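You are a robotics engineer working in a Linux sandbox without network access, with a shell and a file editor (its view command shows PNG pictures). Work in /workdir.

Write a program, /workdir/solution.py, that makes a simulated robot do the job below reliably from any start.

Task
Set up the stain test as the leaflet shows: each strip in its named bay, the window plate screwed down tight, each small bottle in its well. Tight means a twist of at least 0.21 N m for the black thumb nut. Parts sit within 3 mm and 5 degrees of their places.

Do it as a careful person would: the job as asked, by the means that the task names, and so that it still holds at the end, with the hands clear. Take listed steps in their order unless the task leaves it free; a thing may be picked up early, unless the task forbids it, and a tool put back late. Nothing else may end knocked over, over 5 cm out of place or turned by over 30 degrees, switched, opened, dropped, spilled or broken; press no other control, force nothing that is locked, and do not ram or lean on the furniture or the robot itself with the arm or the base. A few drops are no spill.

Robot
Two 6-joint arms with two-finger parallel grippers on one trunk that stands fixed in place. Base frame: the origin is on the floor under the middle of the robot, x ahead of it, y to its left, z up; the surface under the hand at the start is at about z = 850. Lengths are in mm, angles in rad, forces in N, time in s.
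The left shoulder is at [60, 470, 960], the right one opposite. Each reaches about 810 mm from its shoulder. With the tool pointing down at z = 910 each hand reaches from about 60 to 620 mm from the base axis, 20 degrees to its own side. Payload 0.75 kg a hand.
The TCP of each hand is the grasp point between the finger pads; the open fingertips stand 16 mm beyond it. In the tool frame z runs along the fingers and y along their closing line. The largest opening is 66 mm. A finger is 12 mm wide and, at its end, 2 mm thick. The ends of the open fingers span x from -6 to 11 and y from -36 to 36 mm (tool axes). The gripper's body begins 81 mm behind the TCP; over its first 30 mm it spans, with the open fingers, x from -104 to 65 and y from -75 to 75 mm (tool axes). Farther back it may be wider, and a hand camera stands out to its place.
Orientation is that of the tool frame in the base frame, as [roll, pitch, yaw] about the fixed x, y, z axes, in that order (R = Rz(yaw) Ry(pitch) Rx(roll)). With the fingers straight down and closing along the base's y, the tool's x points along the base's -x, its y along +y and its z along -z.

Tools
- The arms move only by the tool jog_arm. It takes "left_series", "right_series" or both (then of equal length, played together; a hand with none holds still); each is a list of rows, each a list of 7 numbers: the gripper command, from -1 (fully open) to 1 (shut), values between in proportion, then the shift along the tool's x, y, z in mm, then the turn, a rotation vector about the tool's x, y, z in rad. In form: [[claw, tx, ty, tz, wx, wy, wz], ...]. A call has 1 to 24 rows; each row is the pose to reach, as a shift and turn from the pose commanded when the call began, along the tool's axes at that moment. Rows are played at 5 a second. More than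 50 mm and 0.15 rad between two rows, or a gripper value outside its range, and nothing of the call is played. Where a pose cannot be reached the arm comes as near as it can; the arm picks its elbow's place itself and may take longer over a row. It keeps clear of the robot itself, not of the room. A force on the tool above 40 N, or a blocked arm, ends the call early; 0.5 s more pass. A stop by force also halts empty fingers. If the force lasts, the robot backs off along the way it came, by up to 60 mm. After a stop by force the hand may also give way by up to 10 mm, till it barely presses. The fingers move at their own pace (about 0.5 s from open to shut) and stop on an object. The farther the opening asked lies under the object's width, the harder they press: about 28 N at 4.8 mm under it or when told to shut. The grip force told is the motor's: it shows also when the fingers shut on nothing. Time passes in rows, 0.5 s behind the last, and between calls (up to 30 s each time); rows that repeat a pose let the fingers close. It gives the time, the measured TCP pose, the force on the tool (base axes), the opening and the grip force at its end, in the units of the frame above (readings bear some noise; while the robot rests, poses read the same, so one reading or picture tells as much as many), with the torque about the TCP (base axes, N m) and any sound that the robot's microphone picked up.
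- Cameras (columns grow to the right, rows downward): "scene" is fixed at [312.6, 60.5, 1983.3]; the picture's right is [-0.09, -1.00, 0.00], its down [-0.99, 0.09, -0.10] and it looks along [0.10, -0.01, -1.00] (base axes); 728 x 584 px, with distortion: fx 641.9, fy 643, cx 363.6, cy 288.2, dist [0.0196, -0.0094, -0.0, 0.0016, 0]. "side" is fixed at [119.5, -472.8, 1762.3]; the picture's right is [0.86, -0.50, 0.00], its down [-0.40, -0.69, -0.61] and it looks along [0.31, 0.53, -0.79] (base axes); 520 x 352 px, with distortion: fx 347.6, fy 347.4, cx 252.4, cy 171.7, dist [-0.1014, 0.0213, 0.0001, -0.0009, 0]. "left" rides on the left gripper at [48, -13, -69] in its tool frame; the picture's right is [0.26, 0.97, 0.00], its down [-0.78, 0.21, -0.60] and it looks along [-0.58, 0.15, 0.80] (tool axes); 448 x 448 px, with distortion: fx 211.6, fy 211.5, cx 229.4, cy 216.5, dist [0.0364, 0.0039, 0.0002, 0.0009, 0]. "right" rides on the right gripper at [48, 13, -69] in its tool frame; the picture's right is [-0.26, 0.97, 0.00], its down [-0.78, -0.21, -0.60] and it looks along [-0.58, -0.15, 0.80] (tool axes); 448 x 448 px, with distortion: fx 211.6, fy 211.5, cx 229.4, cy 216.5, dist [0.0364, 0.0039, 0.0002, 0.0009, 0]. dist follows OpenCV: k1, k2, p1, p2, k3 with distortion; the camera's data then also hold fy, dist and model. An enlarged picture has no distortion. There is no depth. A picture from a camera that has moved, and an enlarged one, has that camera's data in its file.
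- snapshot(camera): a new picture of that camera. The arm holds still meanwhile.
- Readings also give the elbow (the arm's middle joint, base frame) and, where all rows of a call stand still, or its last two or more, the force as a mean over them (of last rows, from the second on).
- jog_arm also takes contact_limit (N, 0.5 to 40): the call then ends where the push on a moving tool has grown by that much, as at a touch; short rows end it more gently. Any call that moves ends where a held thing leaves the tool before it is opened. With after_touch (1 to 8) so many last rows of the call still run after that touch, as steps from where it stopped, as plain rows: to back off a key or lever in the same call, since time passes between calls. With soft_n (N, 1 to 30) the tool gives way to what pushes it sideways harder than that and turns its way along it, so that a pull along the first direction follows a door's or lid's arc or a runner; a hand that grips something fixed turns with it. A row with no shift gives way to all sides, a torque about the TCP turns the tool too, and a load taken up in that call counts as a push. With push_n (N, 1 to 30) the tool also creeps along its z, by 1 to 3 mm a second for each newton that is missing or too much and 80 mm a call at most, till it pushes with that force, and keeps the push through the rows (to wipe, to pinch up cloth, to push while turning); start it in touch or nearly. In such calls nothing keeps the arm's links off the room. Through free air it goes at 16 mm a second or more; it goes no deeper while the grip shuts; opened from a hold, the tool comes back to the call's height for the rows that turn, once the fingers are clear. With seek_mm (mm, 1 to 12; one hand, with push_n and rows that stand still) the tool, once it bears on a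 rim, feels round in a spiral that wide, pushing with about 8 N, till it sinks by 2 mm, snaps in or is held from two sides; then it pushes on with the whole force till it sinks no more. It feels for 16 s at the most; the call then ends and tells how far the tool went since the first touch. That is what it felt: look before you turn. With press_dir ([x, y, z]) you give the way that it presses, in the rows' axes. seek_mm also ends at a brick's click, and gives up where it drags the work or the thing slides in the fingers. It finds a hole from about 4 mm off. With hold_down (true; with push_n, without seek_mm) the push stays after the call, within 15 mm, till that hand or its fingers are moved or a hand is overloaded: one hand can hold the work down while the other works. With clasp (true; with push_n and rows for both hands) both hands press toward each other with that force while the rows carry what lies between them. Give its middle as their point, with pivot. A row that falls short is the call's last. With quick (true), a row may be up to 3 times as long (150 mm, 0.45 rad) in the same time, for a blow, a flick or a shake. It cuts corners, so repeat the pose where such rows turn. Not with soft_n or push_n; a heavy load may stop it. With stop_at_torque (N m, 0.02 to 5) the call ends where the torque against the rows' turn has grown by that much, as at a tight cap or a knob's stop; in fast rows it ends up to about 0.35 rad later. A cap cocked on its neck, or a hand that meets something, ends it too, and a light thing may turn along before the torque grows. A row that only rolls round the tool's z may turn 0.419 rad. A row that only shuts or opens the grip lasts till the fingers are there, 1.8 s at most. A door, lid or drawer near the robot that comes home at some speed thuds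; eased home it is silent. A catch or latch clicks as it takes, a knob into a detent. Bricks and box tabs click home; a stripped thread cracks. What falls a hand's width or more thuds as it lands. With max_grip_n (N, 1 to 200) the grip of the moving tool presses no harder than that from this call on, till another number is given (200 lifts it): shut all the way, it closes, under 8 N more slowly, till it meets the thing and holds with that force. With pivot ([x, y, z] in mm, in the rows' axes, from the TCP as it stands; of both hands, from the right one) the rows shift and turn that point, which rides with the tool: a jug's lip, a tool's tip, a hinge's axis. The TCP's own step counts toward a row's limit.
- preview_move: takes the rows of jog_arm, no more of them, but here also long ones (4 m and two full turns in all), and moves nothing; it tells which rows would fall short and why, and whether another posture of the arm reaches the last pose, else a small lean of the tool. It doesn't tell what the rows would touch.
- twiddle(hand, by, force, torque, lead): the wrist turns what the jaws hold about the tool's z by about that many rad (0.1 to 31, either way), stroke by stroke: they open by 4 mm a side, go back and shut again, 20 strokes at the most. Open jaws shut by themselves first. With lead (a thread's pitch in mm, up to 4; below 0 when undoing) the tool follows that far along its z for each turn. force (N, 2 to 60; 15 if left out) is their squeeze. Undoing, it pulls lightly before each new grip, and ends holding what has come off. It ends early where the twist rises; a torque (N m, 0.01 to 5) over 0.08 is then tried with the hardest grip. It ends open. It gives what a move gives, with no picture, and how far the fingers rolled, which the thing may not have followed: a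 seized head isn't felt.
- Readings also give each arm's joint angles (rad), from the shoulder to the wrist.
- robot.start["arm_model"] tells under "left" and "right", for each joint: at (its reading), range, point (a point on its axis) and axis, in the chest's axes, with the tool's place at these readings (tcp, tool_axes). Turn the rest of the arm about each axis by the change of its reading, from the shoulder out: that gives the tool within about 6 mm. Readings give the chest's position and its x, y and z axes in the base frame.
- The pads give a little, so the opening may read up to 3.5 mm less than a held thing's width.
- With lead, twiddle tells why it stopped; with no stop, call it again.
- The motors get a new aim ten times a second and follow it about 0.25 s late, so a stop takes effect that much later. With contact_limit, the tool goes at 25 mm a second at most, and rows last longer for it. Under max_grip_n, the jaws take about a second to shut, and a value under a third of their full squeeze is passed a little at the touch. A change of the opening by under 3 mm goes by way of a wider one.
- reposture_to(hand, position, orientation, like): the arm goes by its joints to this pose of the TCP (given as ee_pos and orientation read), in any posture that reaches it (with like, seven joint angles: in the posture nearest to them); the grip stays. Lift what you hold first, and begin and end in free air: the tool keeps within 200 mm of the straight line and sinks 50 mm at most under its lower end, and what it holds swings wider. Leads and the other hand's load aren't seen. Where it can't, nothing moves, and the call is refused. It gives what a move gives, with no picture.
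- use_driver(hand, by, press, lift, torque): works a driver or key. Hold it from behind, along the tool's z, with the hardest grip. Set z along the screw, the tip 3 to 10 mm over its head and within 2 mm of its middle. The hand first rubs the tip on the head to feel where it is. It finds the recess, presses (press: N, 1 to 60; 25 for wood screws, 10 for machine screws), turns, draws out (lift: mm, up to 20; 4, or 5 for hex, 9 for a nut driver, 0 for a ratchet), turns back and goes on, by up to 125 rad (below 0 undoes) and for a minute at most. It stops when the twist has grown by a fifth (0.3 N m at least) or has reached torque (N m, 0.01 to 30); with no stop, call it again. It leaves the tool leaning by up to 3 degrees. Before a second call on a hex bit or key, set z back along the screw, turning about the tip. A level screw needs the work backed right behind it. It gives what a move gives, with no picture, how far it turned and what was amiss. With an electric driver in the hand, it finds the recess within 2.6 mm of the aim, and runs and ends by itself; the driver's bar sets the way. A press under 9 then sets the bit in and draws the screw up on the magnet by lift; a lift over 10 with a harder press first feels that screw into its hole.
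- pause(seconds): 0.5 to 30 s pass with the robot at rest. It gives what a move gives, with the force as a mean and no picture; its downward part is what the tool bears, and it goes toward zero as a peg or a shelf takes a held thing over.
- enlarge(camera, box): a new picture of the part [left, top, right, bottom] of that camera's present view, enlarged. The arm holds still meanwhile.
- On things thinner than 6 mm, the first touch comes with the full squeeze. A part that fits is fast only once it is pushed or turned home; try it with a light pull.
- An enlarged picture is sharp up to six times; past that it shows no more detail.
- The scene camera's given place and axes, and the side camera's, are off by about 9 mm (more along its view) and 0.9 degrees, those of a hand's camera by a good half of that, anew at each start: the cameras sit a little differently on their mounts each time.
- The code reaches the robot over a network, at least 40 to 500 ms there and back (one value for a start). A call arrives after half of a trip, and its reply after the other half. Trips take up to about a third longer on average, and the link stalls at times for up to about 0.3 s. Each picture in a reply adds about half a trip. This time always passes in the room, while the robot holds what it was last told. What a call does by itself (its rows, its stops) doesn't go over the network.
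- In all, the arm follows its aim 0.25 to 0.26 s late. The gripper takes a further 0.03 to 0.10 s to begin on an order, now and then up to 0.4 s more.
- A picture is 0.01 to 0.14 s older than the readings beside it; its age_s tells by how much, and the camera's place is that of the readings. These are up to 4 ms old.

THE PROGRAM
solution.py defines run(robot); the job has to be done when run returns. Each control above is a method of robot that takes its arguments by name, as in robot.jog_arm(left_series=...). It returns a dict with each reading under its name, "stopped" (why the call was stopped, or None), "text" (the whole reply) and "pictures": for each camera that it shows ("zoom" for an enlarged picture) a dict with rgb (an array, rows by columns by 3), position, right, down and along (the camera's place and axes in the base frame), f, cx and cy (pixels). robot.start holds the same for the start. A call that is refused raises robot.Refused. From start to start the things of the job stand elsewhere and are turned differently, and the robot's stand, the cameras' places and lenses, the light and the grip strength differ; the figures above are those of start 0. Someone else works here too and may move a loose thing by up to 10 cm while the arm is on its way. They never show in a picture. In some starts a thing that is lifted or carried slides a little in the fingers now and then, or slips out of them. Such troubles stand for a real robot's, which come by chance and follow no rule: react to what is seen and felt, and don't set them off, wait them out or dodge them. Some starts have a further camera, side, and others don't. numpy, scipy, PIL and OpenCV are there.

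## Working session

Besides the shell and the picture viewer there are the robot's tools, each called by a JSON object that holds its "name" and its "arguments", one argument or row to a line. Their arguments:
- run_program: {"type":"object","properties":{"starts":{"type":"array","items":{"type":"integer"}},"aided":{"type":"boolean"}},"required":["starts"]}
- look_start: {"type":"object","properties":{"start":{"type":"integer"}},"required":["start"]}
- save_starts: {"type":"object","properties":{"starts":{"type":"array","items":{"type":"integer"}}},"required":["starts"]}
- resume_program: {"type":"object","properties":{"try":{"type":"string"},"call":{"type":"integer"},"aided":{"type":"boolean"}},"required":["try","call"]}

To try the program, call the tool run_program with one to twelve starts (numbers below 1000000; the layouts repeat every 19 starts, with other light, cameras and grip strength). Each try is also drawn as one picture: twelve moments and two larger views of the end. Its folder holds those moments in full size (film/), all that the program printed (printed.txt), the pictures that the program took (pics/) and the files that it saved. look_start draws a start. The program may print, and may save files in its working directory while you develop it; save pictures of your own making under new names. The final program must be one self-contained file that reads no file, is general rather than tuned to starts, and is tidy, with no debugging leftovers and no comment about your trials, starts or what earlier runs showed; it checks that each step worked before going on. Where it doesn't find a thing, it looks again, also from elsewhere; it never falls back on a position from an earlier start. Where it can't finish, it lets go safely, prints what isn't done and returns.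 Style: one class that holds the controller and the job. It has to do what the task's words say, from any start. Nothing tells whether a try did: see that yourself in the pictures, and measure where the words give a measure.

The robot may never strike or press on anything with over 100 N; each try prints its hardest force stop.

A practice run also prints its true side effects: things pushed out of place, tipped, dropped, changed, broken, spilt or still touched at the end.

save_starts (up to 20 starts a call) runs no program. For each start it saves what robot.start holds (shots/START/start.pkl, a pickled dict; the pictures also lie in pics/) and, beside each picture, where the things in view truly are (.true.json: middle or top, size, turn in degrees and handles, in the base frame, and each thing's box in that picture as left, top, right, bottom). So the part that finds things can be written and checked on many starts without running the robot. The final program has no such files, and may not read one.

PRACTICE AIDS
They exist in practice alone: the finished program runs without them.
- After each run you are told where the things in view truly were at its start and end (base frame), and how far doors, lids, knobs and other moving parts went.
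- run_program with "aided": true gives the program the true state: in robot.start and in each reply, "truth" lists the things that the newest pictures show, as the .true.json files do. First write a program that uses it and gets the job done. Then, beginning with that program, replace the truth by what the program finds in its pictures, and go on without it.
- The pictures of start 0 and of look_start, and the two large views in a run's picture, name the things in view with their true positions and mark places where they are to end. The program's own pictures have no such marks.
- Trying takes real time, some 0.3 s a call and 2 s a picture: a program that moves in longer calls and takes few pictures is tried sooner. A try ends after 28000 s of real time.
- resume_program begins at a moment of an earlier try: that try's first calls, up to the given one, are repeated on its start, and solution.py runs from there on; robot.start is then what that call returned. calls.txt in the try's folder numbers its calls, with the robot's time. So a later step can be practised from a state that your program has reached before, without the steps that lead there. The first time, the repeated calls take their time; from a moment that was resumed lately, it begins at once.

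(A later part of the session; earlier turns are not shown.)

```bash
cd /workdir && cat src/a_geom.py src/b_shape.py src/c_vision.py
```

```text
from collections import Counter
from contextlib import suppress
from functools import partial
from itertools import product
from types import SimpleNamespace as Record

import cv2
import numpy as np
from numpy.linalg import inv, norm
from scipy import ndimage
from scipy.spatial import ConvexHull
from scipy.spatial.transform import Rotation

# ---------------------------------------------------------------- rigid motions

DEG = np.pi / 180
UP = np.array([0.0, 0.0, 1.0])


def frame(R=None, p=None):
    T = np.eye(4)
    if R is not None:
        T[:3, :3] = R
    if p is not None:
        T[:3, 3] = p
    return T


def rot(v):
    return cv2.Rodrigues(np.asarray(v, float))[0]


def rot_log(R):
    return Rotation.from_matrix(R).as_rotvec()


def rot_z(a):
    c, s = np.cos(a), np.sin(a)
    return np.array([[c, -s, 0], [s, c, 0], [0, 0, 1.0]])


def skew(v):
    return np.array([[0, -v[2], v[1]], [v[2], 0, -v[0]], [-v[1], v[0], 0.0]])


def wrap(a, period=2 * np.pi):
    return (a + period / 2) % period - period / 2


def unit(v):
    v = np.asarray(v, float)
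    return v / np.maximum(norm(v, axis=-1, keepdims=True), 1e-9)


def apply(T, points):
    return np.asarray(points, float) @ T[:3, :3].T + T[:3, 3]


def flat(x, y, z, yaw=0.0):
    """A level pose."""
    return frame(rot_z(yaw), [x, y, z])


def yaw_of(T):
    return np.arctan2(T[1, 0] - T[0, 1], T[0, 0] + T[1, 1])


def tilt_of(T):
    return np.arccos(np.clip(T[..., 2, 2], -1, 1))


def shifted(T, shift, turn=np.zeros(3)):
    """One pose or many, shifted and turned in place."""
    T = T.copy()
    T[..., :3, 3] += shift
    if np.any(turn):
        T[..., :3, :3] = rot(turn) @ T[..., :3, :3]
    return T


def motion(twist, centre):
    """The rigid motion that turns by twist[3:] about centre and shifts by twist[:3]."""
    R = rot(twist[3:])
    return frame(R, centre + twist[:3] - R @ centre)


def gap(A, B):
    """Shift and turn, in the common frame, that take pose A to pose B."""
    return np.r_[B[:3, 3] - A[:3, 3], rot_log(B[:3, :3] @ A[:3, :3].T)]


def blend(A, B, s):
    return motion(gap(A, B) * s, A[:3, 3]) @ A


def move_twist(source, target):
    """Matrix that restates a small twist about the point source as one about the point target."""
    M = np.eye(6)
    M[:3, 3:] = -skew(target - source)
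    return M


def spread(mm, deg):
    """Covariance of a twist from standard deviations (one number or three each)."""
    return np.diag(np.r_[np.broadcast_to(mm, 3), np.broadcast_to(deg, 3) * DEG] ** 2.0)


def turned(cov, R):
    M = np.kron(np.eye(2), R)
    return M @ cov @ M.T

# ---------------------------------------------------------------- shapes of the things

COLOURS = dict(table=(88, 118, 152), wood=(215, 170, 112), black=(42, 41, 40), finger=(36, 34, 33),
               red=(165, 36, 26), yellow=(200, 158, 24), plastic=(140, 136, 124), pine=(205, 172, 108),
               composite=(135, 84, 48), metal=(150, 142, 134), steel=(160, 135, 105), paper=(228, 220, 208))
MATERIALS = list(COLOURS)


def box_outline(x, y, size_x, size_y):
    return np.array([x, y]) + np.array([[-1, -1], [1, -1], [1, 1], [-1, 1]]) * [size_x / 2, size_y / 2]


def round_outline(x, y, radius, n=32):
    a = 2 * np.pi * np.arange(n) / n
    return np.c_[x + radius * np.cos(a), y + radius * np.sin(a)]


def prism_planes(outline, z0, z1):
    side = unit(np.roll(outline, -1, 0) - outline)
    n = np.c_[side[:, 1], -side[:, 0]]
    walls = np.c_[n, np.zeros(len(n)), -(n * outline).sum(1)]
    return np.vstack([walls, [0, 0, 1, -z1], [0, 0, -1, z0]])


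def edge_rows(a, b, outward, cone, radius, step):
    """Samples along an edge: point, tangent, outward direction, cosine of its normal cone, rounding."""
    n = max(1, int(round(norm(b - a) / step)))
    points = a + (b - a) * ((np.arange(n) + 0.5) / n)[:, None]
    return np.c_[points, np.tile(np.r_[unit(b - a), unit(outward), cone, radius], (n, 1))]


def prism_edges(outline, z0, z1, bevel, step, hole=False, top_only=False):
    """Edge samples of a prism, or of a hole through one; an outline of many corners stands for a circle."""
    count, sign, rows = len(outline), -1 if hole else 1, []
    centre, circle = outline.mean(0), count > 12
    for a, b in zip(outline, np.roll(outline, -1, 0)):
        along = unit(b - a)
        out = sign * np.array([along[1], -along[0]])
        bulge = norm(a - centre) - norm((a + b) / 2 - centre) if circle else 0
        inset = out * (bevel - sign * bulge)
        for z, up in [(z1 - bevel, 1)] + ([] if top_only else [(z0 + bevel, -1)]):
            rows.append(edge_rows(np.r_[a - inset, z], np.r_[b - inset, z], np.r_[out, up],
                                  -0.5 if top_only else 0.7, bevel, step))
    if hole or top_only or z1 - z0 < 7:
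        return np.vstack(rows)
    if circle:
        uprights = [(centre, out, 0.7071, norm(outline[0] - centre)) for out in round_outline(0, 0, 1, 4)]
    else:
        half = np.cos(np.pi / count)
        outs = unit(unit(outline - np.roll(outline, 1, 0)) + unit(outline - np.roll(outline, -1, 0)))
        uprights = [(c - out * bevel / half, out, half, bevel) for c, out in zip(outline, outs)]
    rows += [edge_rows(np.r_[c, z0 + bevel + 1], np.r_[c, z1 - bevel - 1], np.r_[out, 0], cone, radius, step)
             for c, out, cone, radius in uprights]
    return np.vstack(rows)


def prism(material, outline, z0, z1, holes=(), bevel=0.0, step=3.0, top_only=False, use_edges=True):
    edges = [prism_edges(outline, z0, z1, bevel, step, False, top_only)]
    edges += [prism_edges(h, z0, z1, 0.0, step, True, top_only) for h in holes]
    coarse = lambda o: o[::2] if len(o) > 12 else o
    corners = np.vstack([np.c_[outline, np.full(len(outline), z)] for z in (z0, z1)])
    return solid(material, prism_planes(coarse(outline), z0, z1), corners,
                 np.vstack(edges) if use_edges else np.zeros((0, 11)),
                 [prism_planes(coarse(h), z0 - 1, z1 + 1) for h in holes])


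def solid(material, planes, corners, edges, holes=()):
    centre = (corners.min(0) + corners.max(0)) / 2
    return Record(material=MATERIALS.index(material), planes=planes, holes=holes, edges=edges, corners=corners,
                  centre=centre, radius=norm(corners - centre, axis=1).max(), half=corners.max(0) - centre,
                  round=len(corners) > 16)


def hull(material, corners, edges=np.zeros((0, 11))):
    corners = np.asarray(corners, float)
    return solid(material, np.unique(ConvexHull(corners).equations.round(5), axis=0), corners, edges)


def wedge(material, tip, base, step=2.0):
    """The solid between two quadrilaterals, with samples on its long edges and round its tip."""
    tip, base = np.asarray(tip, float), np.asarray(base, float)
    middle, following = (tip.mean(0) + base.mean(0)) / 2, [1, 2, 3, 0]
    faces = unit(np.cross(base[following] - tip, tip[following] - base))
    faces *= np.sign((faces * (tip - middle)).sum(1))[:, None]
    end = unit(np.cross(tip[2] - tip[0], tip[3] - tip[1]))
    end *= np.sign(end @ (tip[0] - middle))
    edges = [(tip[i], base[i], faces[i], faces[i - 1]) for i in range(4)]
    edges += [(tip[i], tip[following[i]], faces[i], end) for i in range(4)]
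    rows = [edge_rows(a, b, m + n, unit(m + n) @ m, 0.0, step) for a, b, m, n in edges]
    return hull(material, np.vstack([tip, base]), np.vstack(rows))

# ---------------------------------------------------------------- fitting shapes to pictures


def make_view(picture):
    """A pinhole view of a picture; pose takes camera axes (right, down, along) to the base frame."""
    rgb, f = np.ascontiguousarray(picture["rgb"]), float(picture["f"])
    cx, cy = float(picture["cx"]), float(picture["cy"])
    if picture.get("dist") is not None:
        K = np.array([[f, 0, cx], [0, picture.get("fy", f), cy], [0, 0, 1]])
        maps = cv2.initUndistortRectifyMap(K, np.asarray(picture["dist"], float), None,
                                           np.array([[f, 0, cx], [0, f, cy], [0, 0, 1]]), rgb.shape[1::-1], cv2.CV_32F)
        rgb = cv2.remap(rgb, *maps, cv2.INTER_CUBIC, borderMode=cv2.BORDER_REPLICATE)
    axes = np.array([picture["right"], picture["down"], picture["along"]], float).T
    u, _, vt = np.linalg.svd(axes)
    return Record(rgb=rgb, smooth=cv2.GaussianBlur(rgb.astype(np.float32), (0, 0), 0.8), f=f,
                  centre=np.array([cx, cy]), size=np.array(rgb.shape[1::-1]), pose=frame(u @ vt, picture["position"]))


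def project(view, points):
    local = apply(inv(view.pose), points)
    return view.centre + view.f * local[..., :2] / np.maximum(local[..., 2:], 1e-3), local[..., 2]


def rays(view, pixels):
    xy = (np.asarray(pixels, float) - view.centre) / view.f
    return unit(np.concatenate([xy, np.ones_like(xy[..., :1])], -1)) @ view.pose[:3, :3].T


def on_level(view, pixels, z):
    d, origin = rays(view, pixels), view.pose[:3, 3]
    return origin + d * (z - origin[2]) / np.minimum(d[..., 2:], -1e-3)


def in_view(view, pixels, margin=0):
    return ((pixels >= margin) & (pixels <= view.size - 1 - margin)).all(-1)


def sample(image, pixels):
    pixels = np.asarray(pixels, np.float32)
    grid = pixels.reshape(len(pixels), -1, 2)
    values = cv2.remap(image, grid, None, cv2.INTER_LINEAR, borderMode=cv2.BORDER_REPLICATE)
    return values.reshape(pixels.shape[:-1] + image.shape[2:])


def span_inside(planes, origin, directions):
    """Where rays enter and leave a convex body."""
    rate = directions @ planes[:, :3].T
    t = -(planes[:, :3] @ origin + planes[:, 3]) / np.where(np.abs(rate) < 1e-9, 1e-9, rate)
    entering = rate <= -1e-9
    return np.where(entering, t, -np.inf).max(1), np.where(entering, np.inf, t).min(1)


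def cast(bodies, origin, directions):
    """First hit of each ray among bodies (pairs of shape and pose): distance, material and body number."""
    depth = np.full(len(directions), np.inf)
    material, owner = np.zeros(len(directions), int), np.full(len(directions), -1)
    for number, (shape, pose) in enumerate(bodies):
        o, d = apply(inv(pose), origin), directions @ pose[:3, :3]
        for part in shape:
            to = part.centre - o
            near = np.flatnonzero(to @ to - np.maximum(d @ to, 0) ** 2 < part.radius ** 2)
            enter, leave = span_inside(part.planes, o, d[near])
            for hole in part.holes:
                start, end = span_inside(hole, o, d[near])
                enter = np.where((start <= enter) & (enter < end), end, enter)
            hit = (enter < leave) & (enter > 0) & (enter < depth[near])
            depth[near[hit]], material[near[hit]], owner[near[hit]] = enter[hit], part.material, number
    return depth, material, owner


def contrast_table():
    """For each pair of materials the change of colour that marks their border (zero: no usable border)."""
    table = np.zeros((len(MATERIALS), len(MATERIALS), 3))
    for (i, a), (j, b) in product(enumerate(MATERIALS), repeat=2):
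        ca, cb = np.array(COLOURS[a], float), np.array(COLOURS[b], float)
        dark = [m in ("black", "finger") for m in (a, b)]
        if i == j or all(dark) or "steel" in (a, b) or (a == "black" and b in ("plastic", "pine", "composite")):
            continue
        if any(dark):
            table[i, j] = unit(ca - cb)
        elif norm(unit(ca) - unit(cb)) > 0.13:
            table[i, j] = 1.6 * unit(unit(ca) - unit(cb))
    return table


CONTRAST = contrast_table()
METAL, FINGER, STEEL, PAPER = (MATERIALS.index(m) for m in ("metal", "finger", "steel", "paper"))


def outline_samples(view, bodies, others, limit=700):
    """The points of the bodies' outlines that the view shows, each with its normal and colour change."""
    origin, rows, kinds = view.pose[:3, 3], [], []
    for number, (shape, pose) in enumerate(bodies):
        R = pose[:3, :3]
        for part in shape:
            e = part.edges
            rows.append(np.c_[apply(pose, e[:, :3]), e[:, 3:6] @ R.T, e[:, 6:9] @ R.T, e[:, 9:], np.arange(len(e))])
            kinds += [(number, part.material)] * len(e)
    e, kinds = np.vstack(rows), np.array(kinds)
    sight = e[:, :3] - origin
    across = np.cross(e[:, 3:6], unit(sight))
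    normal = unit(across)
    facing = (normal * e[:, 6:9]).sum(1)
    crease = e[:, 9] < 0
    sideways = e[:, 6:9] - np.outer(np.ones(len(e)), bodies[0][1][:3, 2]) * (e[:, 6:9] @ bodies[0][1][:3, 2])[:, None]
    normal *= np.sign(np.where(crease, (normal * sideways).sum(1), facing))[:, None]
    distance = norm(sight, axis=1)
    lean = np.clip(e[:, 10] / np.maximum(distance * norm(across, axis=1), 1e-6), 0, 0.9)[:, None]
    inward = unit(sight - e[:, 3:6] * (sight * e[:, 3:6]).sum(1)[:, None])
    normal = normal * np.sqrt(1 - lean ** 2) - inward * lean
    points = e[:, :3] + normal * e[:, 10:11]
    pixels, depth = project(view, points)
    keep = np.flatnonzero((np.abs(facing) > e[:, 9]) & (depth > 15) & in_view(view, pixels, 4)
                          & (norm(across, axis=1) > 0.25))
    keep = keep[np.linspace(0, len(keep) - 1, min(len(keep), 2 * limit)).astype(int)]
    points, normal, kinds, distance = points[keep], normal[keep], kinds[keep], distance[keep]
    side = np.maximum(0.6 + 0.5 * np.minimum(e[keep, 10], 2), 2.0 * distance / view.f)[:, None] * normal
    everything, n = list(bodies) + list(others), len(points)
    probes = np.vstack([points - side, points + side, points + 2.5 * side, points - 2.0 * side])
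    reach, material, owner = cast(everything, origin, unit(probes - origin))
    inner, outer = material[:n], material[n:2 * n]
    metal = (inner == METAL) | (outer == METAL) | (inner == PAPER) | (outer == PAPER)
    colour = CONTRAST[inner, outer]
    good = (owner[:n] == kinds[:, 0]) & (inner == kinds[:, 1]) & (reach[:n] > distance - 25)
    good &= (norm(colour, axis=1) > 0) | (metal & (outer != STEEL))
    good &= (reach[n:2 * n] > distance - 6) & (material[2 * n:3 * n] == outer) & (material[3 * n:] == inner)
    good &= (outer != FINGER) | (inner == FINGER)
    good = np.flatnonzero(good)
    good = good[np.linspace(0, len(good) - 1, min(len(good), limit)).astype(int)]
    return Record(points=points[good], normals=normal[good], colour=colour[good], metal=metal[good],
                  index=keep[good])


def image_normals(view, points, normals):
    pixels, depth = project(view, points)
    n = normals @ view.pose[:3, :3]
    return pixels, unit(n[:, :2]), view.f / np.maximum(depth * norm(n[:, :2], axis=1), 1e-3)


def edge_response(change, samples):
    """How well changes of colour (samples by places by 3) fit the border expected at each sample."""
    return np.where(samples.metal[:, None], 0.8 * norm(change, axis=-1), np.einsum("nkc,nc->nk", change, samples.colour))


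def find_edges(view, samples, D, reach):
    """Distance in pixels from each sample, moved by D, to its edge in the picture, and that edge's strength."""
    points, normals = apply(D, samples.points), samples.normals @ D[:3, :3].T
    pixels, across, scale = image_normals(view, points, normals)
    steps = np.arange(-int(reach) - 3, int(reach) + 4)
    line = pixels[:, None] + steps[None, :, None] * across[:, None]
    beside = 1.2 * across[:, None, ::-1] * [1, -1]
    profile = sum(sample(view.smooth, line + k * beside) for k in (-1, 0, 1)) / 3
    response = edge_response((profile[:, :-2] - profile[:, 2:]) / 2, samples)
    left, mid, right = response[:, :-2], response[:, 1:-1], response[:, 2:]
    offsets = steps[2:-2]
    merit = np.where((mid >= left) & (mid > right), np.sqrt(np.maximum(mid, 0)), 0) * np.exp(-0.7 * (offsets / reach) ** 2)
    rows, best = np.arange(len(points)), merit.argmax(1)
    l, m, r = left[rows, best], mid[rows, best], right[rows, best]
    offset = offsets[best] + np.clip(0.5 * (l - r) / np.minimum(l - 2 * m + r, -1e-6), -0.5, 0.5)
    strength = np.where((merit[rows, best] > 0) & in_view(view, pixels, 3), m, 0)
    return offset, strength, points, normals * scale[:, None]


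def best_shifts(view, samples, reach, count):
    """The picture shifts, up to reach pixels, at which the outline meets the most edges."""
    pick = np.linspace(0, len(samples.points) - 1, min(len(samples.points), 220)).astype(int)
    few = Record(colour=samples.colour[pick], metal=samples.metal[pick])
    pixels, across, _ = image_normals(view, samples.points[pick], samples.normals[pick])
    step = max(1.5, reach / 16)
    soft = cv2.GaussianBlur(view.smooth, (0, 0), 0.7 * step)
    axis = np.arange(-int(reach / step), int(reach / step) + 1) * step
    shifts = np.stack(np.meshgrid(axis, axis), -1).reshape(-1, 2)
    at, probe = pixels[:, None] + shifts, 1.3 * step * across[:, None]
    response = edge_response(sample(soft, at - probe) - sample(soft, at + probe), few)
    score = (np.clip(response / 45, -0.3, 1) * in_view(view, at)).mean(0) - 0.04 * (shifts ** 2).sum(1) / reach ** 2
    score = score.reshape(len(axis), -1)
    peaks = np.flatnonzero(score == ndimage.maximum_filter(score, 5))
    return shifts[peaks[np.argsort(-score.ravel()[peaks])][:count]]


def refine(views, samples, twist, centre, prior, reaches):
    """Robust Gauss-Newton steps on the twist; returns it with the information that the edges gave."""
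    information, found, total = np.zeros((6, 6)), 0.0, 0
    for reach in reaches:
        D = motion(twist, centre)
        J, offset, strength = [], [], []
        for view, s in zip(views, samples):
            if len(s.points):
                o, m, points, normals = find_edges(view, s, D, reach)
                J.append(np.c_[normals, np.cross(points - centre - twist[:3], normals)])
                offset.append(o)
                strength.append(m)
        J, offset, strength = np.vstack(J), np.concatenate(offset), np.concatenate(strength)
        trust = np.clip((strength - 1.2) / 5, 0, 1) / (0.25 + len(J) / 60)
        step = np.zeros(6)
        for width in np.array([1.0, 0.6, 0.4, 0.3]) * max(reach, 2.5):
            weight = trust / (1 + ((offset - J @ step) / width) ** 2) ** 2 * min(1, (4 / reach) ** 2)
            information = J.T @ (J * weight[:, None])
            step = np.linalg.solve(information + prior, J.T @ (weight * offset) - prior @ twist)
        twist = twist + step
        found, total = ((strength > 2.0) / (1 + ((offset - J @ step) / 1.3) ** 4)).sum(), len(J)
    return Record(twist=twist, information=information, count=found, share=found / max(total, 1))


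def fit(views, bodies, others, centre, cov, tries=3):
    """The rigid motion D of the bodies, about centre and within cov, that best explains the views.

    share is the part of the expected outline that was found, information what the edges tell of the twist."""
    centre, prior = np.asarray(centre, float), inv(cov)
    moved = lambda D: [(shape, D @ pose) for shape, pose in bodies]

    def samples_at(twist):
        D, sets = motion(twist, centre), []
        for view in views:
            s = outline_samples(view, moved(D), others)
            s.points, s.normals = apply(inv(D), s.points), s.normals @ D[:3, :3]
            sets.append(s)
        return sets

    best = Record(twist=np.zeros(6), information=np.zeros((6, 6)), count=0.0, share=0.0, merit=-np.inf)
    first = samples_at(best.twist)
    view, s = max(zip(views, first), key=lambda pair: len(pair[1].points))
    if len(s.points) >= 8:
        middle = s.points.mean(0)
        J = view.f / project(view, middle)[1] * view.pose[:3, :2].T @ move_twist(centre, middle)[:3]
        seen = J @ cov @ J.T + 0.25 * np.eye(2)
        reach = float(np.clip(3 * np.sqrt(np.linalg.eigvalsh(seen)[-1]), 4, 0.3 * view.size[0]))
        for shift in best_shifts(view, s, reach, tries):
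            twist = cov @ J.T @ np.linalg.solve(seen, shift)
            for reaches in ([min(12, 3 + reach / 3), min(8, 3 + reach / 6)], [6, 4], [3, 3]):
                sets = samples_at(twist)
                if sum(len(s.points) for s in sets) < 8:
                    break
                result = refine(views, sets, twist, centre, prior, reaches)
                twist = result.twist
            else:
                result.merit = result.share * min(1, result.count / 30) - 0.004 * twist @ prior @ twist
                best = max(best, result, key=lambda r: r.merit)
                if best.merit > 0.8:
                    break
    best.D, best.cov = motion(best.twist, centre), inv(best.information + prior)
    return best
```

```bash
cd /workdir && cat src/d_arm.py src/e_things.py src/f_room.py src/g_survey.py
```

```text
# ---------------------------------------------------------------- the arms

HANDS = ("left", "right")
SIDE = dict(left=1, right=-1)
SHOULDER = {hand: np.array([60.0, 470 * side, 960]) for hand, side in SIDE.items()}
UPPER_ARM, CRANK, FOREARM, TOOL_LENGTH = np.hypot(60, 300), np.arctan2(60, 300), 300.0, 199.7
JOINT_LOW = np.array([-2.6, -1.7, CRANK + 0.3, -2.6, 0.2, -2.9])
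JOINT_HIGH = np.array([2.6, 1.18, 2.9, 2.6, 2.1, 2.9])
DOWN = np.diag([-1.0, 1, -1])
OPENING = 66.0


def grip_for(opening):
    return float(np.clip(1 - 2 * opening / OPENING, -1, 1))


def turns(axis, angles):
    """Rotation matrices about x, y or z (axis 0, 1 or 2) for an array of angles."""
    c, s, i, j = np.cos(angles), np.sin(angles), (axis + 1) % 3, (axis + 2) % 3
    R = np.zeros(np.shape(angles) + (3, 3))
    R[..., axis, axis], R[..., i, i], R[..., j, j], R[..., j, i], R[..., i, j] = 1, c, c, s, -s
    return R


def chain(hand, q):
    """Tool pose, elbow, wrist and joint axes at the joint angles q (one set or many)."""
    a, b, c, d, e, f = np.moveaxis(np.asarray(q, float), -1, 0)
    waist = turns(2, a)
    forearm = waist @ turns(1, b + c)
    rolled = forearm @ turns(2, d)
    R = rolled @ turns(1, e) @ turns(2, f)
    elbow = SHOULDER[hand] + UPPER_ARM * (waist @ turns(1, b + CRANK))[..., 2]
    wrist = elbow + FOREARM * forearm[..., 2]
    tool = np.zeros(R.shape[:-2] + (4, 4))
    tool[..., :3, :3], tool[..., :3, 3], tool[..., 3, 3] = R, wrist + TOOL_LENGTH * R[..., 2], 1
    axes = [waist[..., 2], waist[..., 1], waist[..., 1], forearm[..., 2], rolled[..., 1], R[..., 2]]
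    return Record(tool=tool, elbow=elbow, wrist=wrist, axes=axes)


def forward(hand, q):
    return chain(hand, q).tool


def inverse(hand, T):
    """Joint angles, elbow up, for one tool pose or many; out of reach the arm comes out straight."""
    w = T[..., :3, 3] - TOOL_LENGTH * T[..., :3, 2] - SHOULDER[hand]
    a = np.arctan2(w[..., 1], w[..., 0])
    bend = np.arccos(np.clip(((w ** 2).sum(-1) - UPPER_ARM ** 2 - FOREARM ** 2) / (2 * UPPER_ARM * FOREARM), -1, 1))
    b = (np.arctan2(np.hypot(w[..., 0], w[..., 1]), w[..., 2]) - CRANK
         - np.arctan2(FOREARM * np.sin(bend), UPPER_ARM + FOREARM * np.cos(bend)))
    M = np.swapaxes(turns(2, a) @ turns(1, b + bend + CRANK), -1, -2) @ T[..., :3, :3]
    return np.stack([a, b, bend + CRANK, np.arctan2(M[..., 1, 2], M[..., 0, 2]),
                     np.arccos(np.clip(M[..., 2, 2], -1, 1)), np.arctan2(M[..., 2, 1], -M[..., 2, 0])], -1)


def leeway(q):
    """How far each joint is from the nearer end of its range."""
    return np.minimum(q - JOINT_LOW, JOINT_HIGH - q)


def jacobian(hand, q):
    c = chain(hand, q)
    points = [SHOULDER[hand], SHOULDER[hand], c.elbow, c.wrist, c.wrist, c.wrist]
    return np.stack([np.concatenate([np.cross(axis, c.tool[..., :3, 3] - p), axis], -1)
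                     for axis, p in zip(c.axes, points)], -1)


def camera_mount(hand):
    side = SIDE[hand]
    along = unit([-0.5772, side * 0.1526, 0.8022])
    right = unit(np.cross(along, UP))
    return frame(np.c_[right, np.cross(along, right), along], [48, -side * 13, -70])


# An arm's errors: joint zeros, sag, the shoulder's pose, the hand's pose on the wrist, and what is left near by.
ZEROS, SAG, FOOT, WRIST, LOCAL = (slice(i, i + 6) for i in range(0, 30, 6))
ERROR_SPREAD = np.r_[[2 * DEG] * 6, [1 * DEG] * 6, 20, 20, 10, [1.2 * DEG] * 3, [2] * 3, [1 * DEG] * 3,
                     [1] * 3, [0.3 * DEG] * 3]


def sag(hand, q):
    """How much each joint gives under gravity for a unit of its sag term."""
    return jacobian(hand, q)[..., 2, :] * [0, 1 / 500, 1 / 300, 1 / 200, 1 / 200, 0]


def true_tool(arm, q):
    """Where the tool really is when the motors read q."""
    e, hand = arm.errors, arm.hand
    T = forward(hand, q + e[ZEROS] + sag(hand, q) * e[SAG])
    return shifted(motion(e[FOOT], SHOULDER[hand]) @ T @ motion(e[WRIST], np.zeros(3)), *np.split(e[LOCAL], 2))


def motor_angles(arm, T, rounds=2):
    """The motor readings at which the tool really is at T; with no rounds the sag is left out."""
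    e, hand = arm.errors, arm.hand
    T = inv(motion(e[FOOT], SHOULDER[hand])) @ shifted(T, *np.split(-e[LOCAL], 2)) @ inv(motion(e[WRIST], np.zeros(3)))
    q = unsagged = inverse(hand, T) - e[ZEROS]
    for _ in range(rounds):
        q = unsagged - sag(hand, q) * e[SAG]
    return q


def error_effects(arm, q):
    """The twist of the tool for a unit of each error."""
    J, T = jacobian(arm.hand, q), forward(arm.hand, q)
    return np.hstack([J, J * sag(arm.hand, q), move_twist(SHOULDER[arm.hand], T[:3, 3]),
                      np.kron(np.eye(2), T[:3, :3]), np.eye(6)])

# ---------------------------------------------------------------- the things of the job
# Each has its origin under its middle. The plank lies along its y; a strip, the plate and its rest along their x.

TABLE = 850.0
PLANK_TOP, STRIP_TOP, PLATE_TOP, STUD_TOP, STUD_Y = 40.0, 65.0, 73.0, 87.0, 125.0
BAYS = dict(plastic=75.0, pine=0.0, composite=-75.0)
WELLS = dict(red=(20.0, 185.0), yellow=(20.0, -185.0))
# A thumb nut: how far it drops over its stud, its pitch, the angle between its flats, the opening that clears it,
# the turns that bring it near the plate, and the twist aimed at (N m; at least 0.21 is asked for).
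NUT_DROP, THREAD_PITCH, FLAT, NUT_OPENING, RUN_DOWN, TIGHT = 7.0, 1.25, 36 * DEG, 46.0, 5.2, 0.34
FINGER_TIP = np.array([[-0.2, 0, 16], [9.8, 0, 16], [9.8, 1.8, 16], [-0.2, 2, 16]])
FINGER_BASE = np.array([[-25.5, 7, -55], [20.6, 5.7, -38], [20.6, 25.3, -38], [-25.5, 25, -55]])


def plank_shape():
    bays = [box_outline(0, y, 101, 51) for y in BAYS.values()]
    return ([prism("wood", box_outline(0, 0, 140, 440), 0, PLANK_TOP, bevel=3.5, step=5),
             prism("black", box_outline(0, 0, 116.2, 215.1), PLANK_TOP, PLANK_TOP + 5, bays)]
            + [prism(colour, round_outline(*at, 27.8), PLANK_TOP, PLANK_TOP + 16, [round_outline(*at, 23.5)])
               for colour, at in WELLS.items()]
            + [prism("steel", round_outline(0, y, 4), PLANK_TOP, STUD_TOP, use_edges=False) for y in (STUD_Y, -STUD_Y)])


def strip_shape(material):
    return [prism(material, box_outline(0, 0, 100, 50), 0, 25, bevel=2)]


def plate_shape():
    holes = [round_outline(x, 0, 4.75, 16) for x in (STUD_Y, -STUD_Y)] + [round_outline(x, 0, 16) for x in BAYS.values()]
    return [prism("metal", box_outline(0, 0, 283.5, 50), 0, 8, holes, top_only=True)]


def rest_shape():
    return [prism("wood", box_outline(x, 0, length, width), 0, 14, bevel=1)
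            for x, length, width in ((105, 12, 70), (-105, 12, 70), (0, 198, 20))]


def nut_shape():
    return [prism("black", round_outline(0, 0, 16, 10), 6, 18, bevel=0.3, step=2),
            prism("black", round_outline(0, 0, 8, 16), 0, 6, use_edges=False)]


def bottle_shape(colour):
    return [prism(colour, round_outline(0, 0, 22.3), 0, 97, bevel=4),
            prism(colour, round_outline(0, 0, 17), 95, 115, bevel=1),
            prism(colour, round_outline(0, 0, 4, 16), 115, 140, use_edges=False)]


def upper_part(shape, z):
    """The shape without its edges below z."""
    return [Record(**{**vars(part), "edges": part.edges[part.edges[:, 2] >= z]}) for part in shape]


def block(low, high):
    """A box to keep clear of; what is seen against it has edges of no set colour."""
    (x, y, _), (length, width, _) = np.add(low, high) / 2, np.subtract(high, low)
    return [prism("paper", box_outline(x, y, length, width), low[2], high[2], use_edges=False)]


def both_fingers(points, opening):
    return [(points + [0, opening / 2, 0]) * [1, side, 1] for side in (1, -1)]


def finger_shape(opening):
    outline = (17, -38), (22, -45), (22, -56), (19, -81), (-23, -81), (-24, -58), (-15, -52)
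    root = np.array([[x, y, z] for x, z in outline for y in (5, 25)])
    return ([wedge("finger", *ends) for ends in zip(both_fingers(FINGER_TIP, opening), both_fingers(FINGER_BASE, opening))]
            + [hull("finger", corners) for corners in both_fingers(root, opening)])


def grasp(lean, offset, low):
    """The tool's pose on a thing: closing along its y, leaning about that, the fingers' lowest corner at height low."""
    tip = [offset + 7 * np.sin(lean), 0, low + 5 * abs(np.sin(lean))]
    return frame(rot([0, -lean, 0]) @ DOWN, tip) @ flat(-4.8, 0, -16)


def make_thing(name, shape, place=None, symmetry=1, low=0.0, offsets=(0,), most_lean=50, rolls=(0,),
               depth=0.0, let_fall=0.0, allowance=0.0):
    """A thing that looks the same in symmetry turns about its z, with its grasps and what each costs.

    It goes by depth past the edge that guides it to its place on the plank, is let go let_fall above that place,
    and must by then be no higher than allowance."""
    corners = np.vstack([part.corners for part in shape])
    ways = list(product(np.arange(-35, most_lean + 1, 5) * DEG, offsets))
    outline = np.vstack([part.edges[::3, :3] for part in shape] + [corners[::3]])
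    return Record(name=name, shape=shape, corners=corners, size=np.ptp(corners, axis=0), outline=outline,
                  material=MATERIALS[shape[0].material], pose=None, place=place, mounted=False,
                  depth=depth, let_fall=let_fall, allowance=allowance, turns=0.0, tight=False,
                  width=np.ptp(corners[:, 1]), rolls=np.multiply(rolls, DEG),
                  variants=np.array([flat(0, 0, 0, 2 * np.pi * i / symmetry) for i in range(symmetry)]),
                  grasps=np.array([grasp(lean, offset, low) for lean, offset in ways]),
                  grasp_costs=np.array([(offset / 14) ** 2 + 0.3 * (lean < 0) for lean, offset in ways]))


def bench(plank_pose, leaflet_y):
    """What stands round the work, as shapes and poses: the leaflet, the wall behind it and the panel on its easel."""
    panel = [prism("paper", round_outline(0, 0, 395), -70, 70, use_edges=False)]
    return [(block([0, -220, -100], [350, 220, 0]), plank_pose @ frame(rot([0, -54 * DEG, 0]), [88, leaflet_y, 0])),
            (block([295, -1500, 0], [500, 1500, 1000]), plank_pose),
            (panel, plank_pose @ frame(rot([0, np.pi / 2, 0]), [-100, 890, 360]))]

# ---------------------------------------------------------------- room and reach

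ROOMY = 40.0
RISE, BACK_OFF = 35.0, 35.0
EXTRA_CARRY = 7.0


def finger_balls():
    u, v, w = (a.reshape(-1, 1) for a in np.meshgrid(np.linspace(0, 1, 5), [0, 1], np.linspace(0, 1, 9) ** 1.3))
    across = lambda c: (1 - v) * ((1 - u) * c[0] + u * c[1]) + v * ((1 - u) * c[3] + u * c[2])
    return (1 - w) * across(FINGER_TIP) + w * across(FINGER_BASE)


FINGER_BALLS = finger_balls()
FINGERS = slice(0, 2 * len(FINGER_BALLS))
BODY = slice(FINGERS.stop, None)


def arm_balls(arm, q, T, opening, load=np.zeros((0, 3))):
    """Balls that cover an arm, its hand and points of its load, for many postures: centres and radii."""
    body = ([[x, y, -95, 26] for x in (-22, 6) for y in np.linspace(-62, 62, 7)]
            + [[x, y, z, 30] for x in (-85, -58) for y in (-10, 10) for z in (-112, -130)]
            + [[x, side * (opening / 2 + 15), -65, 18] for x in (-11, 9) for side in (1, -1)]
            + [[52, -13 * SIDE[arm.hand], -86, 19], [32, -13 * SIDE[arm.hand], -95, 18]]
            + [[0, 0, -140, 42], [0, 0, -170, 42], [0, 0, -TOOL_LENGTH, 42]])
    points = np.vstack(both_fingers(FINGER_BALLS, opening) + [load])
    local = np.vstack([np.c_[points, np.full(len(points), 2.0)], body])
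    hand = local[:, :3] @ np.swapaxes(T[:, :3, :3], 1, 2) + T[:, None, :3, 3]
    wrist, elbow = hand[:, -1:], chain(arm.hand, q).elbow[:, None]
    forearm = wrist + (elbow - wrist) * np.linspace(0, 1, 7)[1:, None]
    return np.concatenate([hand, forearm], 1), np.r_[local[:, 3], np.full(6, 45.0)]


def gaps(centres, radii, obstacles):
    """How far each ball is, up to ROOMY, from the table and from obstacles (shape, pose and margin)."""
    points, radii = centres.reshape(-1, 3), np.broadcast_to(radii, centres.shape[:-1]).ravel()
    room = np.minimum(points[:, 2] - TABLE - radii, ROOMY)
    low, high = points.min(0) - radii.max() - ROOMY, points.max(0) + radii.max() + ROOMY
    for shape, pose, margin in obstacles:
        for part in shape:
            centre, extent = apply(pose, part.centre), np.abs(pose[:3, :3]) @ part.half + margin
            if (centre + extent < low).any() or (centre - extent > high).any():
                continue
            near = np.arange(len(points))
            for axis in (2, 1, 0):
                near = near[np.abs(points[near, axis] - centre[axis]) < extent[axis] + radii[near] + ROOMY]
            local = np.abs((points[near] - centre) @ pose[:3, :3])
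            out = local - part.half
            if part.round:
                out = np.c_[np.hypot(local[:, 0], local[:, 1]) - part.half[0], out[:, 2]]
            distance = norm(np.maximum(out, 0), axis=1) + np.minimum(out.max(1), 0)
            room[near] = np.minimum(room[near], distance - radii[near] - margin)
    return room.reshape(centres.shape[:-1])


def standoff(arm, T, back=BACK_OFF):
    """Where the tool comes from, and goes back to, when it works at T: above it, back along the fingers, in reach."""
    T = shifted(T, RISE * UP + back * unit(UP - T[:3, 2]))
    poses = np.array([shifted(T, way * unit((SHOULDER[arm.hand] - T[:3, 3]) * [1, 1, 0])) for way in range(0, 80, 4)])
    return poses[(leeway(motor_angles(arm, poses))[:, 2] > 0.15).argmax()]


def strain(arm, T):
    """How awkward tool poses are for an arm: leaning, stretched or near a joint's end; inf where out of reach."""
    q = motor_angles(arm, T, rounds=0)
    left = leeway(q)
    cost = ((np.pi - tilt_of(T)) / (25 * DEG)) ** 2 + 0.05 * (q[..., 3] ** 2 + q[..., 5] ** 2)
    cost += (np.maximum([0.3, 0.3, 0.6, 0.3, 0.3, 0.3] - left, 0) ** 2).sum(-1) / 0.25 ** 2
    return np.where(left.min(-1) > 0.05, cost, np.inf)


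def work_strain(arm, T):
    """The strain of going down to tool poses from above."""
    cost = strain(arm, T)
    possible = np.isfinite(cost)
    cost[possible] = (cost[possible] + strain(arm, shifted(T[possible], RISE * UP))) / 2
    return cost


def crowding(arm, T, opening, obstacles, lifts=(0, RISE / 2, RISE), leave=0.0):
    """How closely the arm passes obstacles at and above tool poses; inf where a margin falls short by over leave."""
    poses = np.concatenate([shifted(T, lift * UP) for lift in lifts])
    room = gaps(*arm_balls(arm, motor_angles(arm, poses, rounds=0), poses, opening), obstacles)
    room = room.reshape(len(lifts), len(T), -1).min(0)
    closeness = np.minimum(room[:, FINGERS].min(1) / 1.3, room[:, BODY].min(1) / 6)
    return np.where(room.min(1) > -leave, 2.5 * np.exp(-np.maximum(closeness, -0.5)), np.inf)


def cheapest_chain(costs, paid, ends, spots, stops=2):
    """The cheapest chain of carries to one of the ends, with at most so many stops at spots.

    costs tells what it costs to work at each node in each way (an arm and a grasp), paid what holding the thing in
    each way has cost so far. Gives the total and, for each carry, its way and the node where it ends."""
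    arrival = costs + paid
    end, way = np.unravel_index(arrival[ends].argmin(), (len(ends), len(paid)))
    total, carries = arrival[ends[end], way], [(way, ends[end])]
    if stops and len(spots):
        departure = costs[spots] + arrival[spots].min(1, keepdims=True) + EXTRA_CARRY
        longer, later = cheapest_chain(costs, departure.min(0), ends, spots, stops - 1)
        spot = spots[departure[:, later[0][0]].argmin()]
        if longer < total:
            total, carries = longer, [(arrival[spot].argmin(), spot)] + later
    return total, carries

# ---------------------------------------------------------------- finding things by their colour

# Against the table: log red over green, log blue over green and log green, then the tolerances of hue and of light.
TINTS = dict(plastic=(0.3, -0.32, 0.1, 0.13, 0.45), pine=(0.45, -0.64, 0.25, 0.14, 0.4),
             composite=(0.63, -0.68, -0.3, 0.14, 0.35), metal=(0.29, -0.29, 0.05, 0.17, 0.8),
             black=(0.28, -0.25, -1.05, 0.2, 0.55), red=(1.35, -0.48, -0.9, 0.55, 0.8),
             yellow=(0.5, -1.6, 0.05, 0.65, 0.8), wood=(0.48, -0.62, 0.35, 0.2, 0.6), paper=(0.25, -0.22, 0.9, 0.16, 0.5))
CELL = 3.0
TABLE_GRID = np.mgrid[170:860:CELL, -720:720:CELL].transpose(1, 2, 0)


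def table_grid(z):
    return np.dstack([TABLE_GRID, np.full(TABLE_GRID.shape[:2], z)])


def tints(view):
    """The colour of each pixel against that of the table near by."""
    light = np.log(view.smooth + 6)
    blueness = light[..., 2] - light[..., 0]
    table = ((blueness > np.percentile(blueness, 95) - 0.22) & (view.smooth[..., 2] > 50)).astype(np.float32)
    near = lambda image: cv2.blur(cv2.blur(image, (61, 61)), (61, 61))
    overall = 0.01 * np.median(light[table > 0], 0)
    d = light - (near(light * table[..., None]) + overall) / (near(table)[..., None] + 0.01)
    return np.dstack([d[..., 0] - d[..., 1], d[..., 2] - d[..., 1], d[..., 1]]).astype(np.float32)


def marks_of(tint, material):
    """How much each pixel looks like a material, from 0 to 1."""
    *middle, hue, light = TINTS[material]
    return (1 / (1 + (((tint - middle) / [hue, hue, light]) ** 2).sum(-1) ** 3)).astype(np.float32)


def covered(view, bodies):
    """The pixels that bodies take up."""
    mask = np.zeros(view.rgb.shape[:2], np.uint8)
    for shape, pose in bodies:
        for part in shape:
            pixels, depth = project(view, apply(pose, part.corners))
            if depth.min() > 10:
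                cv2.fillConvexPoly(mask, cv2.convexHull(pixels.round().astype(np.int32)), 1)
    return mask > 0


def marks_at(view, marks, points):
    pixels, depth = project(view, points)
    return sample(marks, pixels) * (in_view(view, pixels) & (depth > 0))


def footprints(view, marks, size, heights, table, count=4):
    """Where on the table an upright box of that size, reaching over heights, best covers the marks and leaves none beside it.

    Gives score, x, y and yaw for the best few places."""
    plan, reach = np.min([marks_at(view, marks, table_grid(z)) for z in heights], 0), int((norm(size) / 2 + 15) / CELL)
    cells = CELL * np.mgrid[-reach:reach + 1, -reach:reach + 1].transpose(1, 2, 0)
    yaws = np.linspace(0, np.pi, 1 + int(abs(size[0] - size[1]) / 30) * 4 + 12 * (abs(size[0] - size[1]) > 10), False)
    scores = []
    for yaw in yaws:
        beyond = (np.abs(cells @ rot_z(yaw)[:2, :2]) - np.divide(size, 2)).max(-1)
        inside, beside = beyond < -1.5, (beyond > 3) & (beyond < 14)
        kernel = (inside / inside.sum() - beside / beside.sum()).astype(np.float32)
        scores.append(cv2.filter2D(plan, -1, kernel, borderType=cv2.BORDER_CONSTANT))
    best, yaw = np.max(scores, 0) * table, yaws[np.argmax(scores, 0)]
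    peaks = np.argwhere((best == ndimage.maximum_filter(best, int(min(size) / CELL))) & (best > 0.2))
    return sorted(((best[i, j], *TABLE_GRID[i, j], yaw[i, j]) for i, j in peaks), reverse=True)[:count]


def bare_table(view, tint):
    """For each cell of the table's grid, how far the table is bare round it."""
    bare = (tint[..., 1] - tint[..., 0] > -0.3).astype(np.float32)
    return CELL * ndimage.distance_transform_edt(np.pad(marks_at(view, bare, table_grid(TABLE)) > 0.5, 1))[1:-1, 1:-1]


def table_top(bare):
    """The cells of the grid that lie on the table, bare or not."""
    top = np.zeros(bare.shape, np.uint8)
    cv2.fillConvexPoly(top, cv2.convexHull(np.argwhere(bare > 15)[:, ::-1].astype(np.int32)), 1)
    return ndimage.binary_dilation(top, iterations=5)


def leaflet_offset(view, tint, plank_pose):
    """How far to the plank's left the middle of the leaflet stands."""
    x, y = np.mgrid[115:175:4, -600:601:4]
    paper = marks_at(view, marks_of(tint, "paper"), apply(plank_pose, np.dstack([x, y, (x - 105) * 1.35]))).mean(0)
    return y[0, np.convolve(np.minimum(paper, 0.4), np.r_[-np.ones(8), np.ones(105), -np.ones(8)], "same").argmax()]
```

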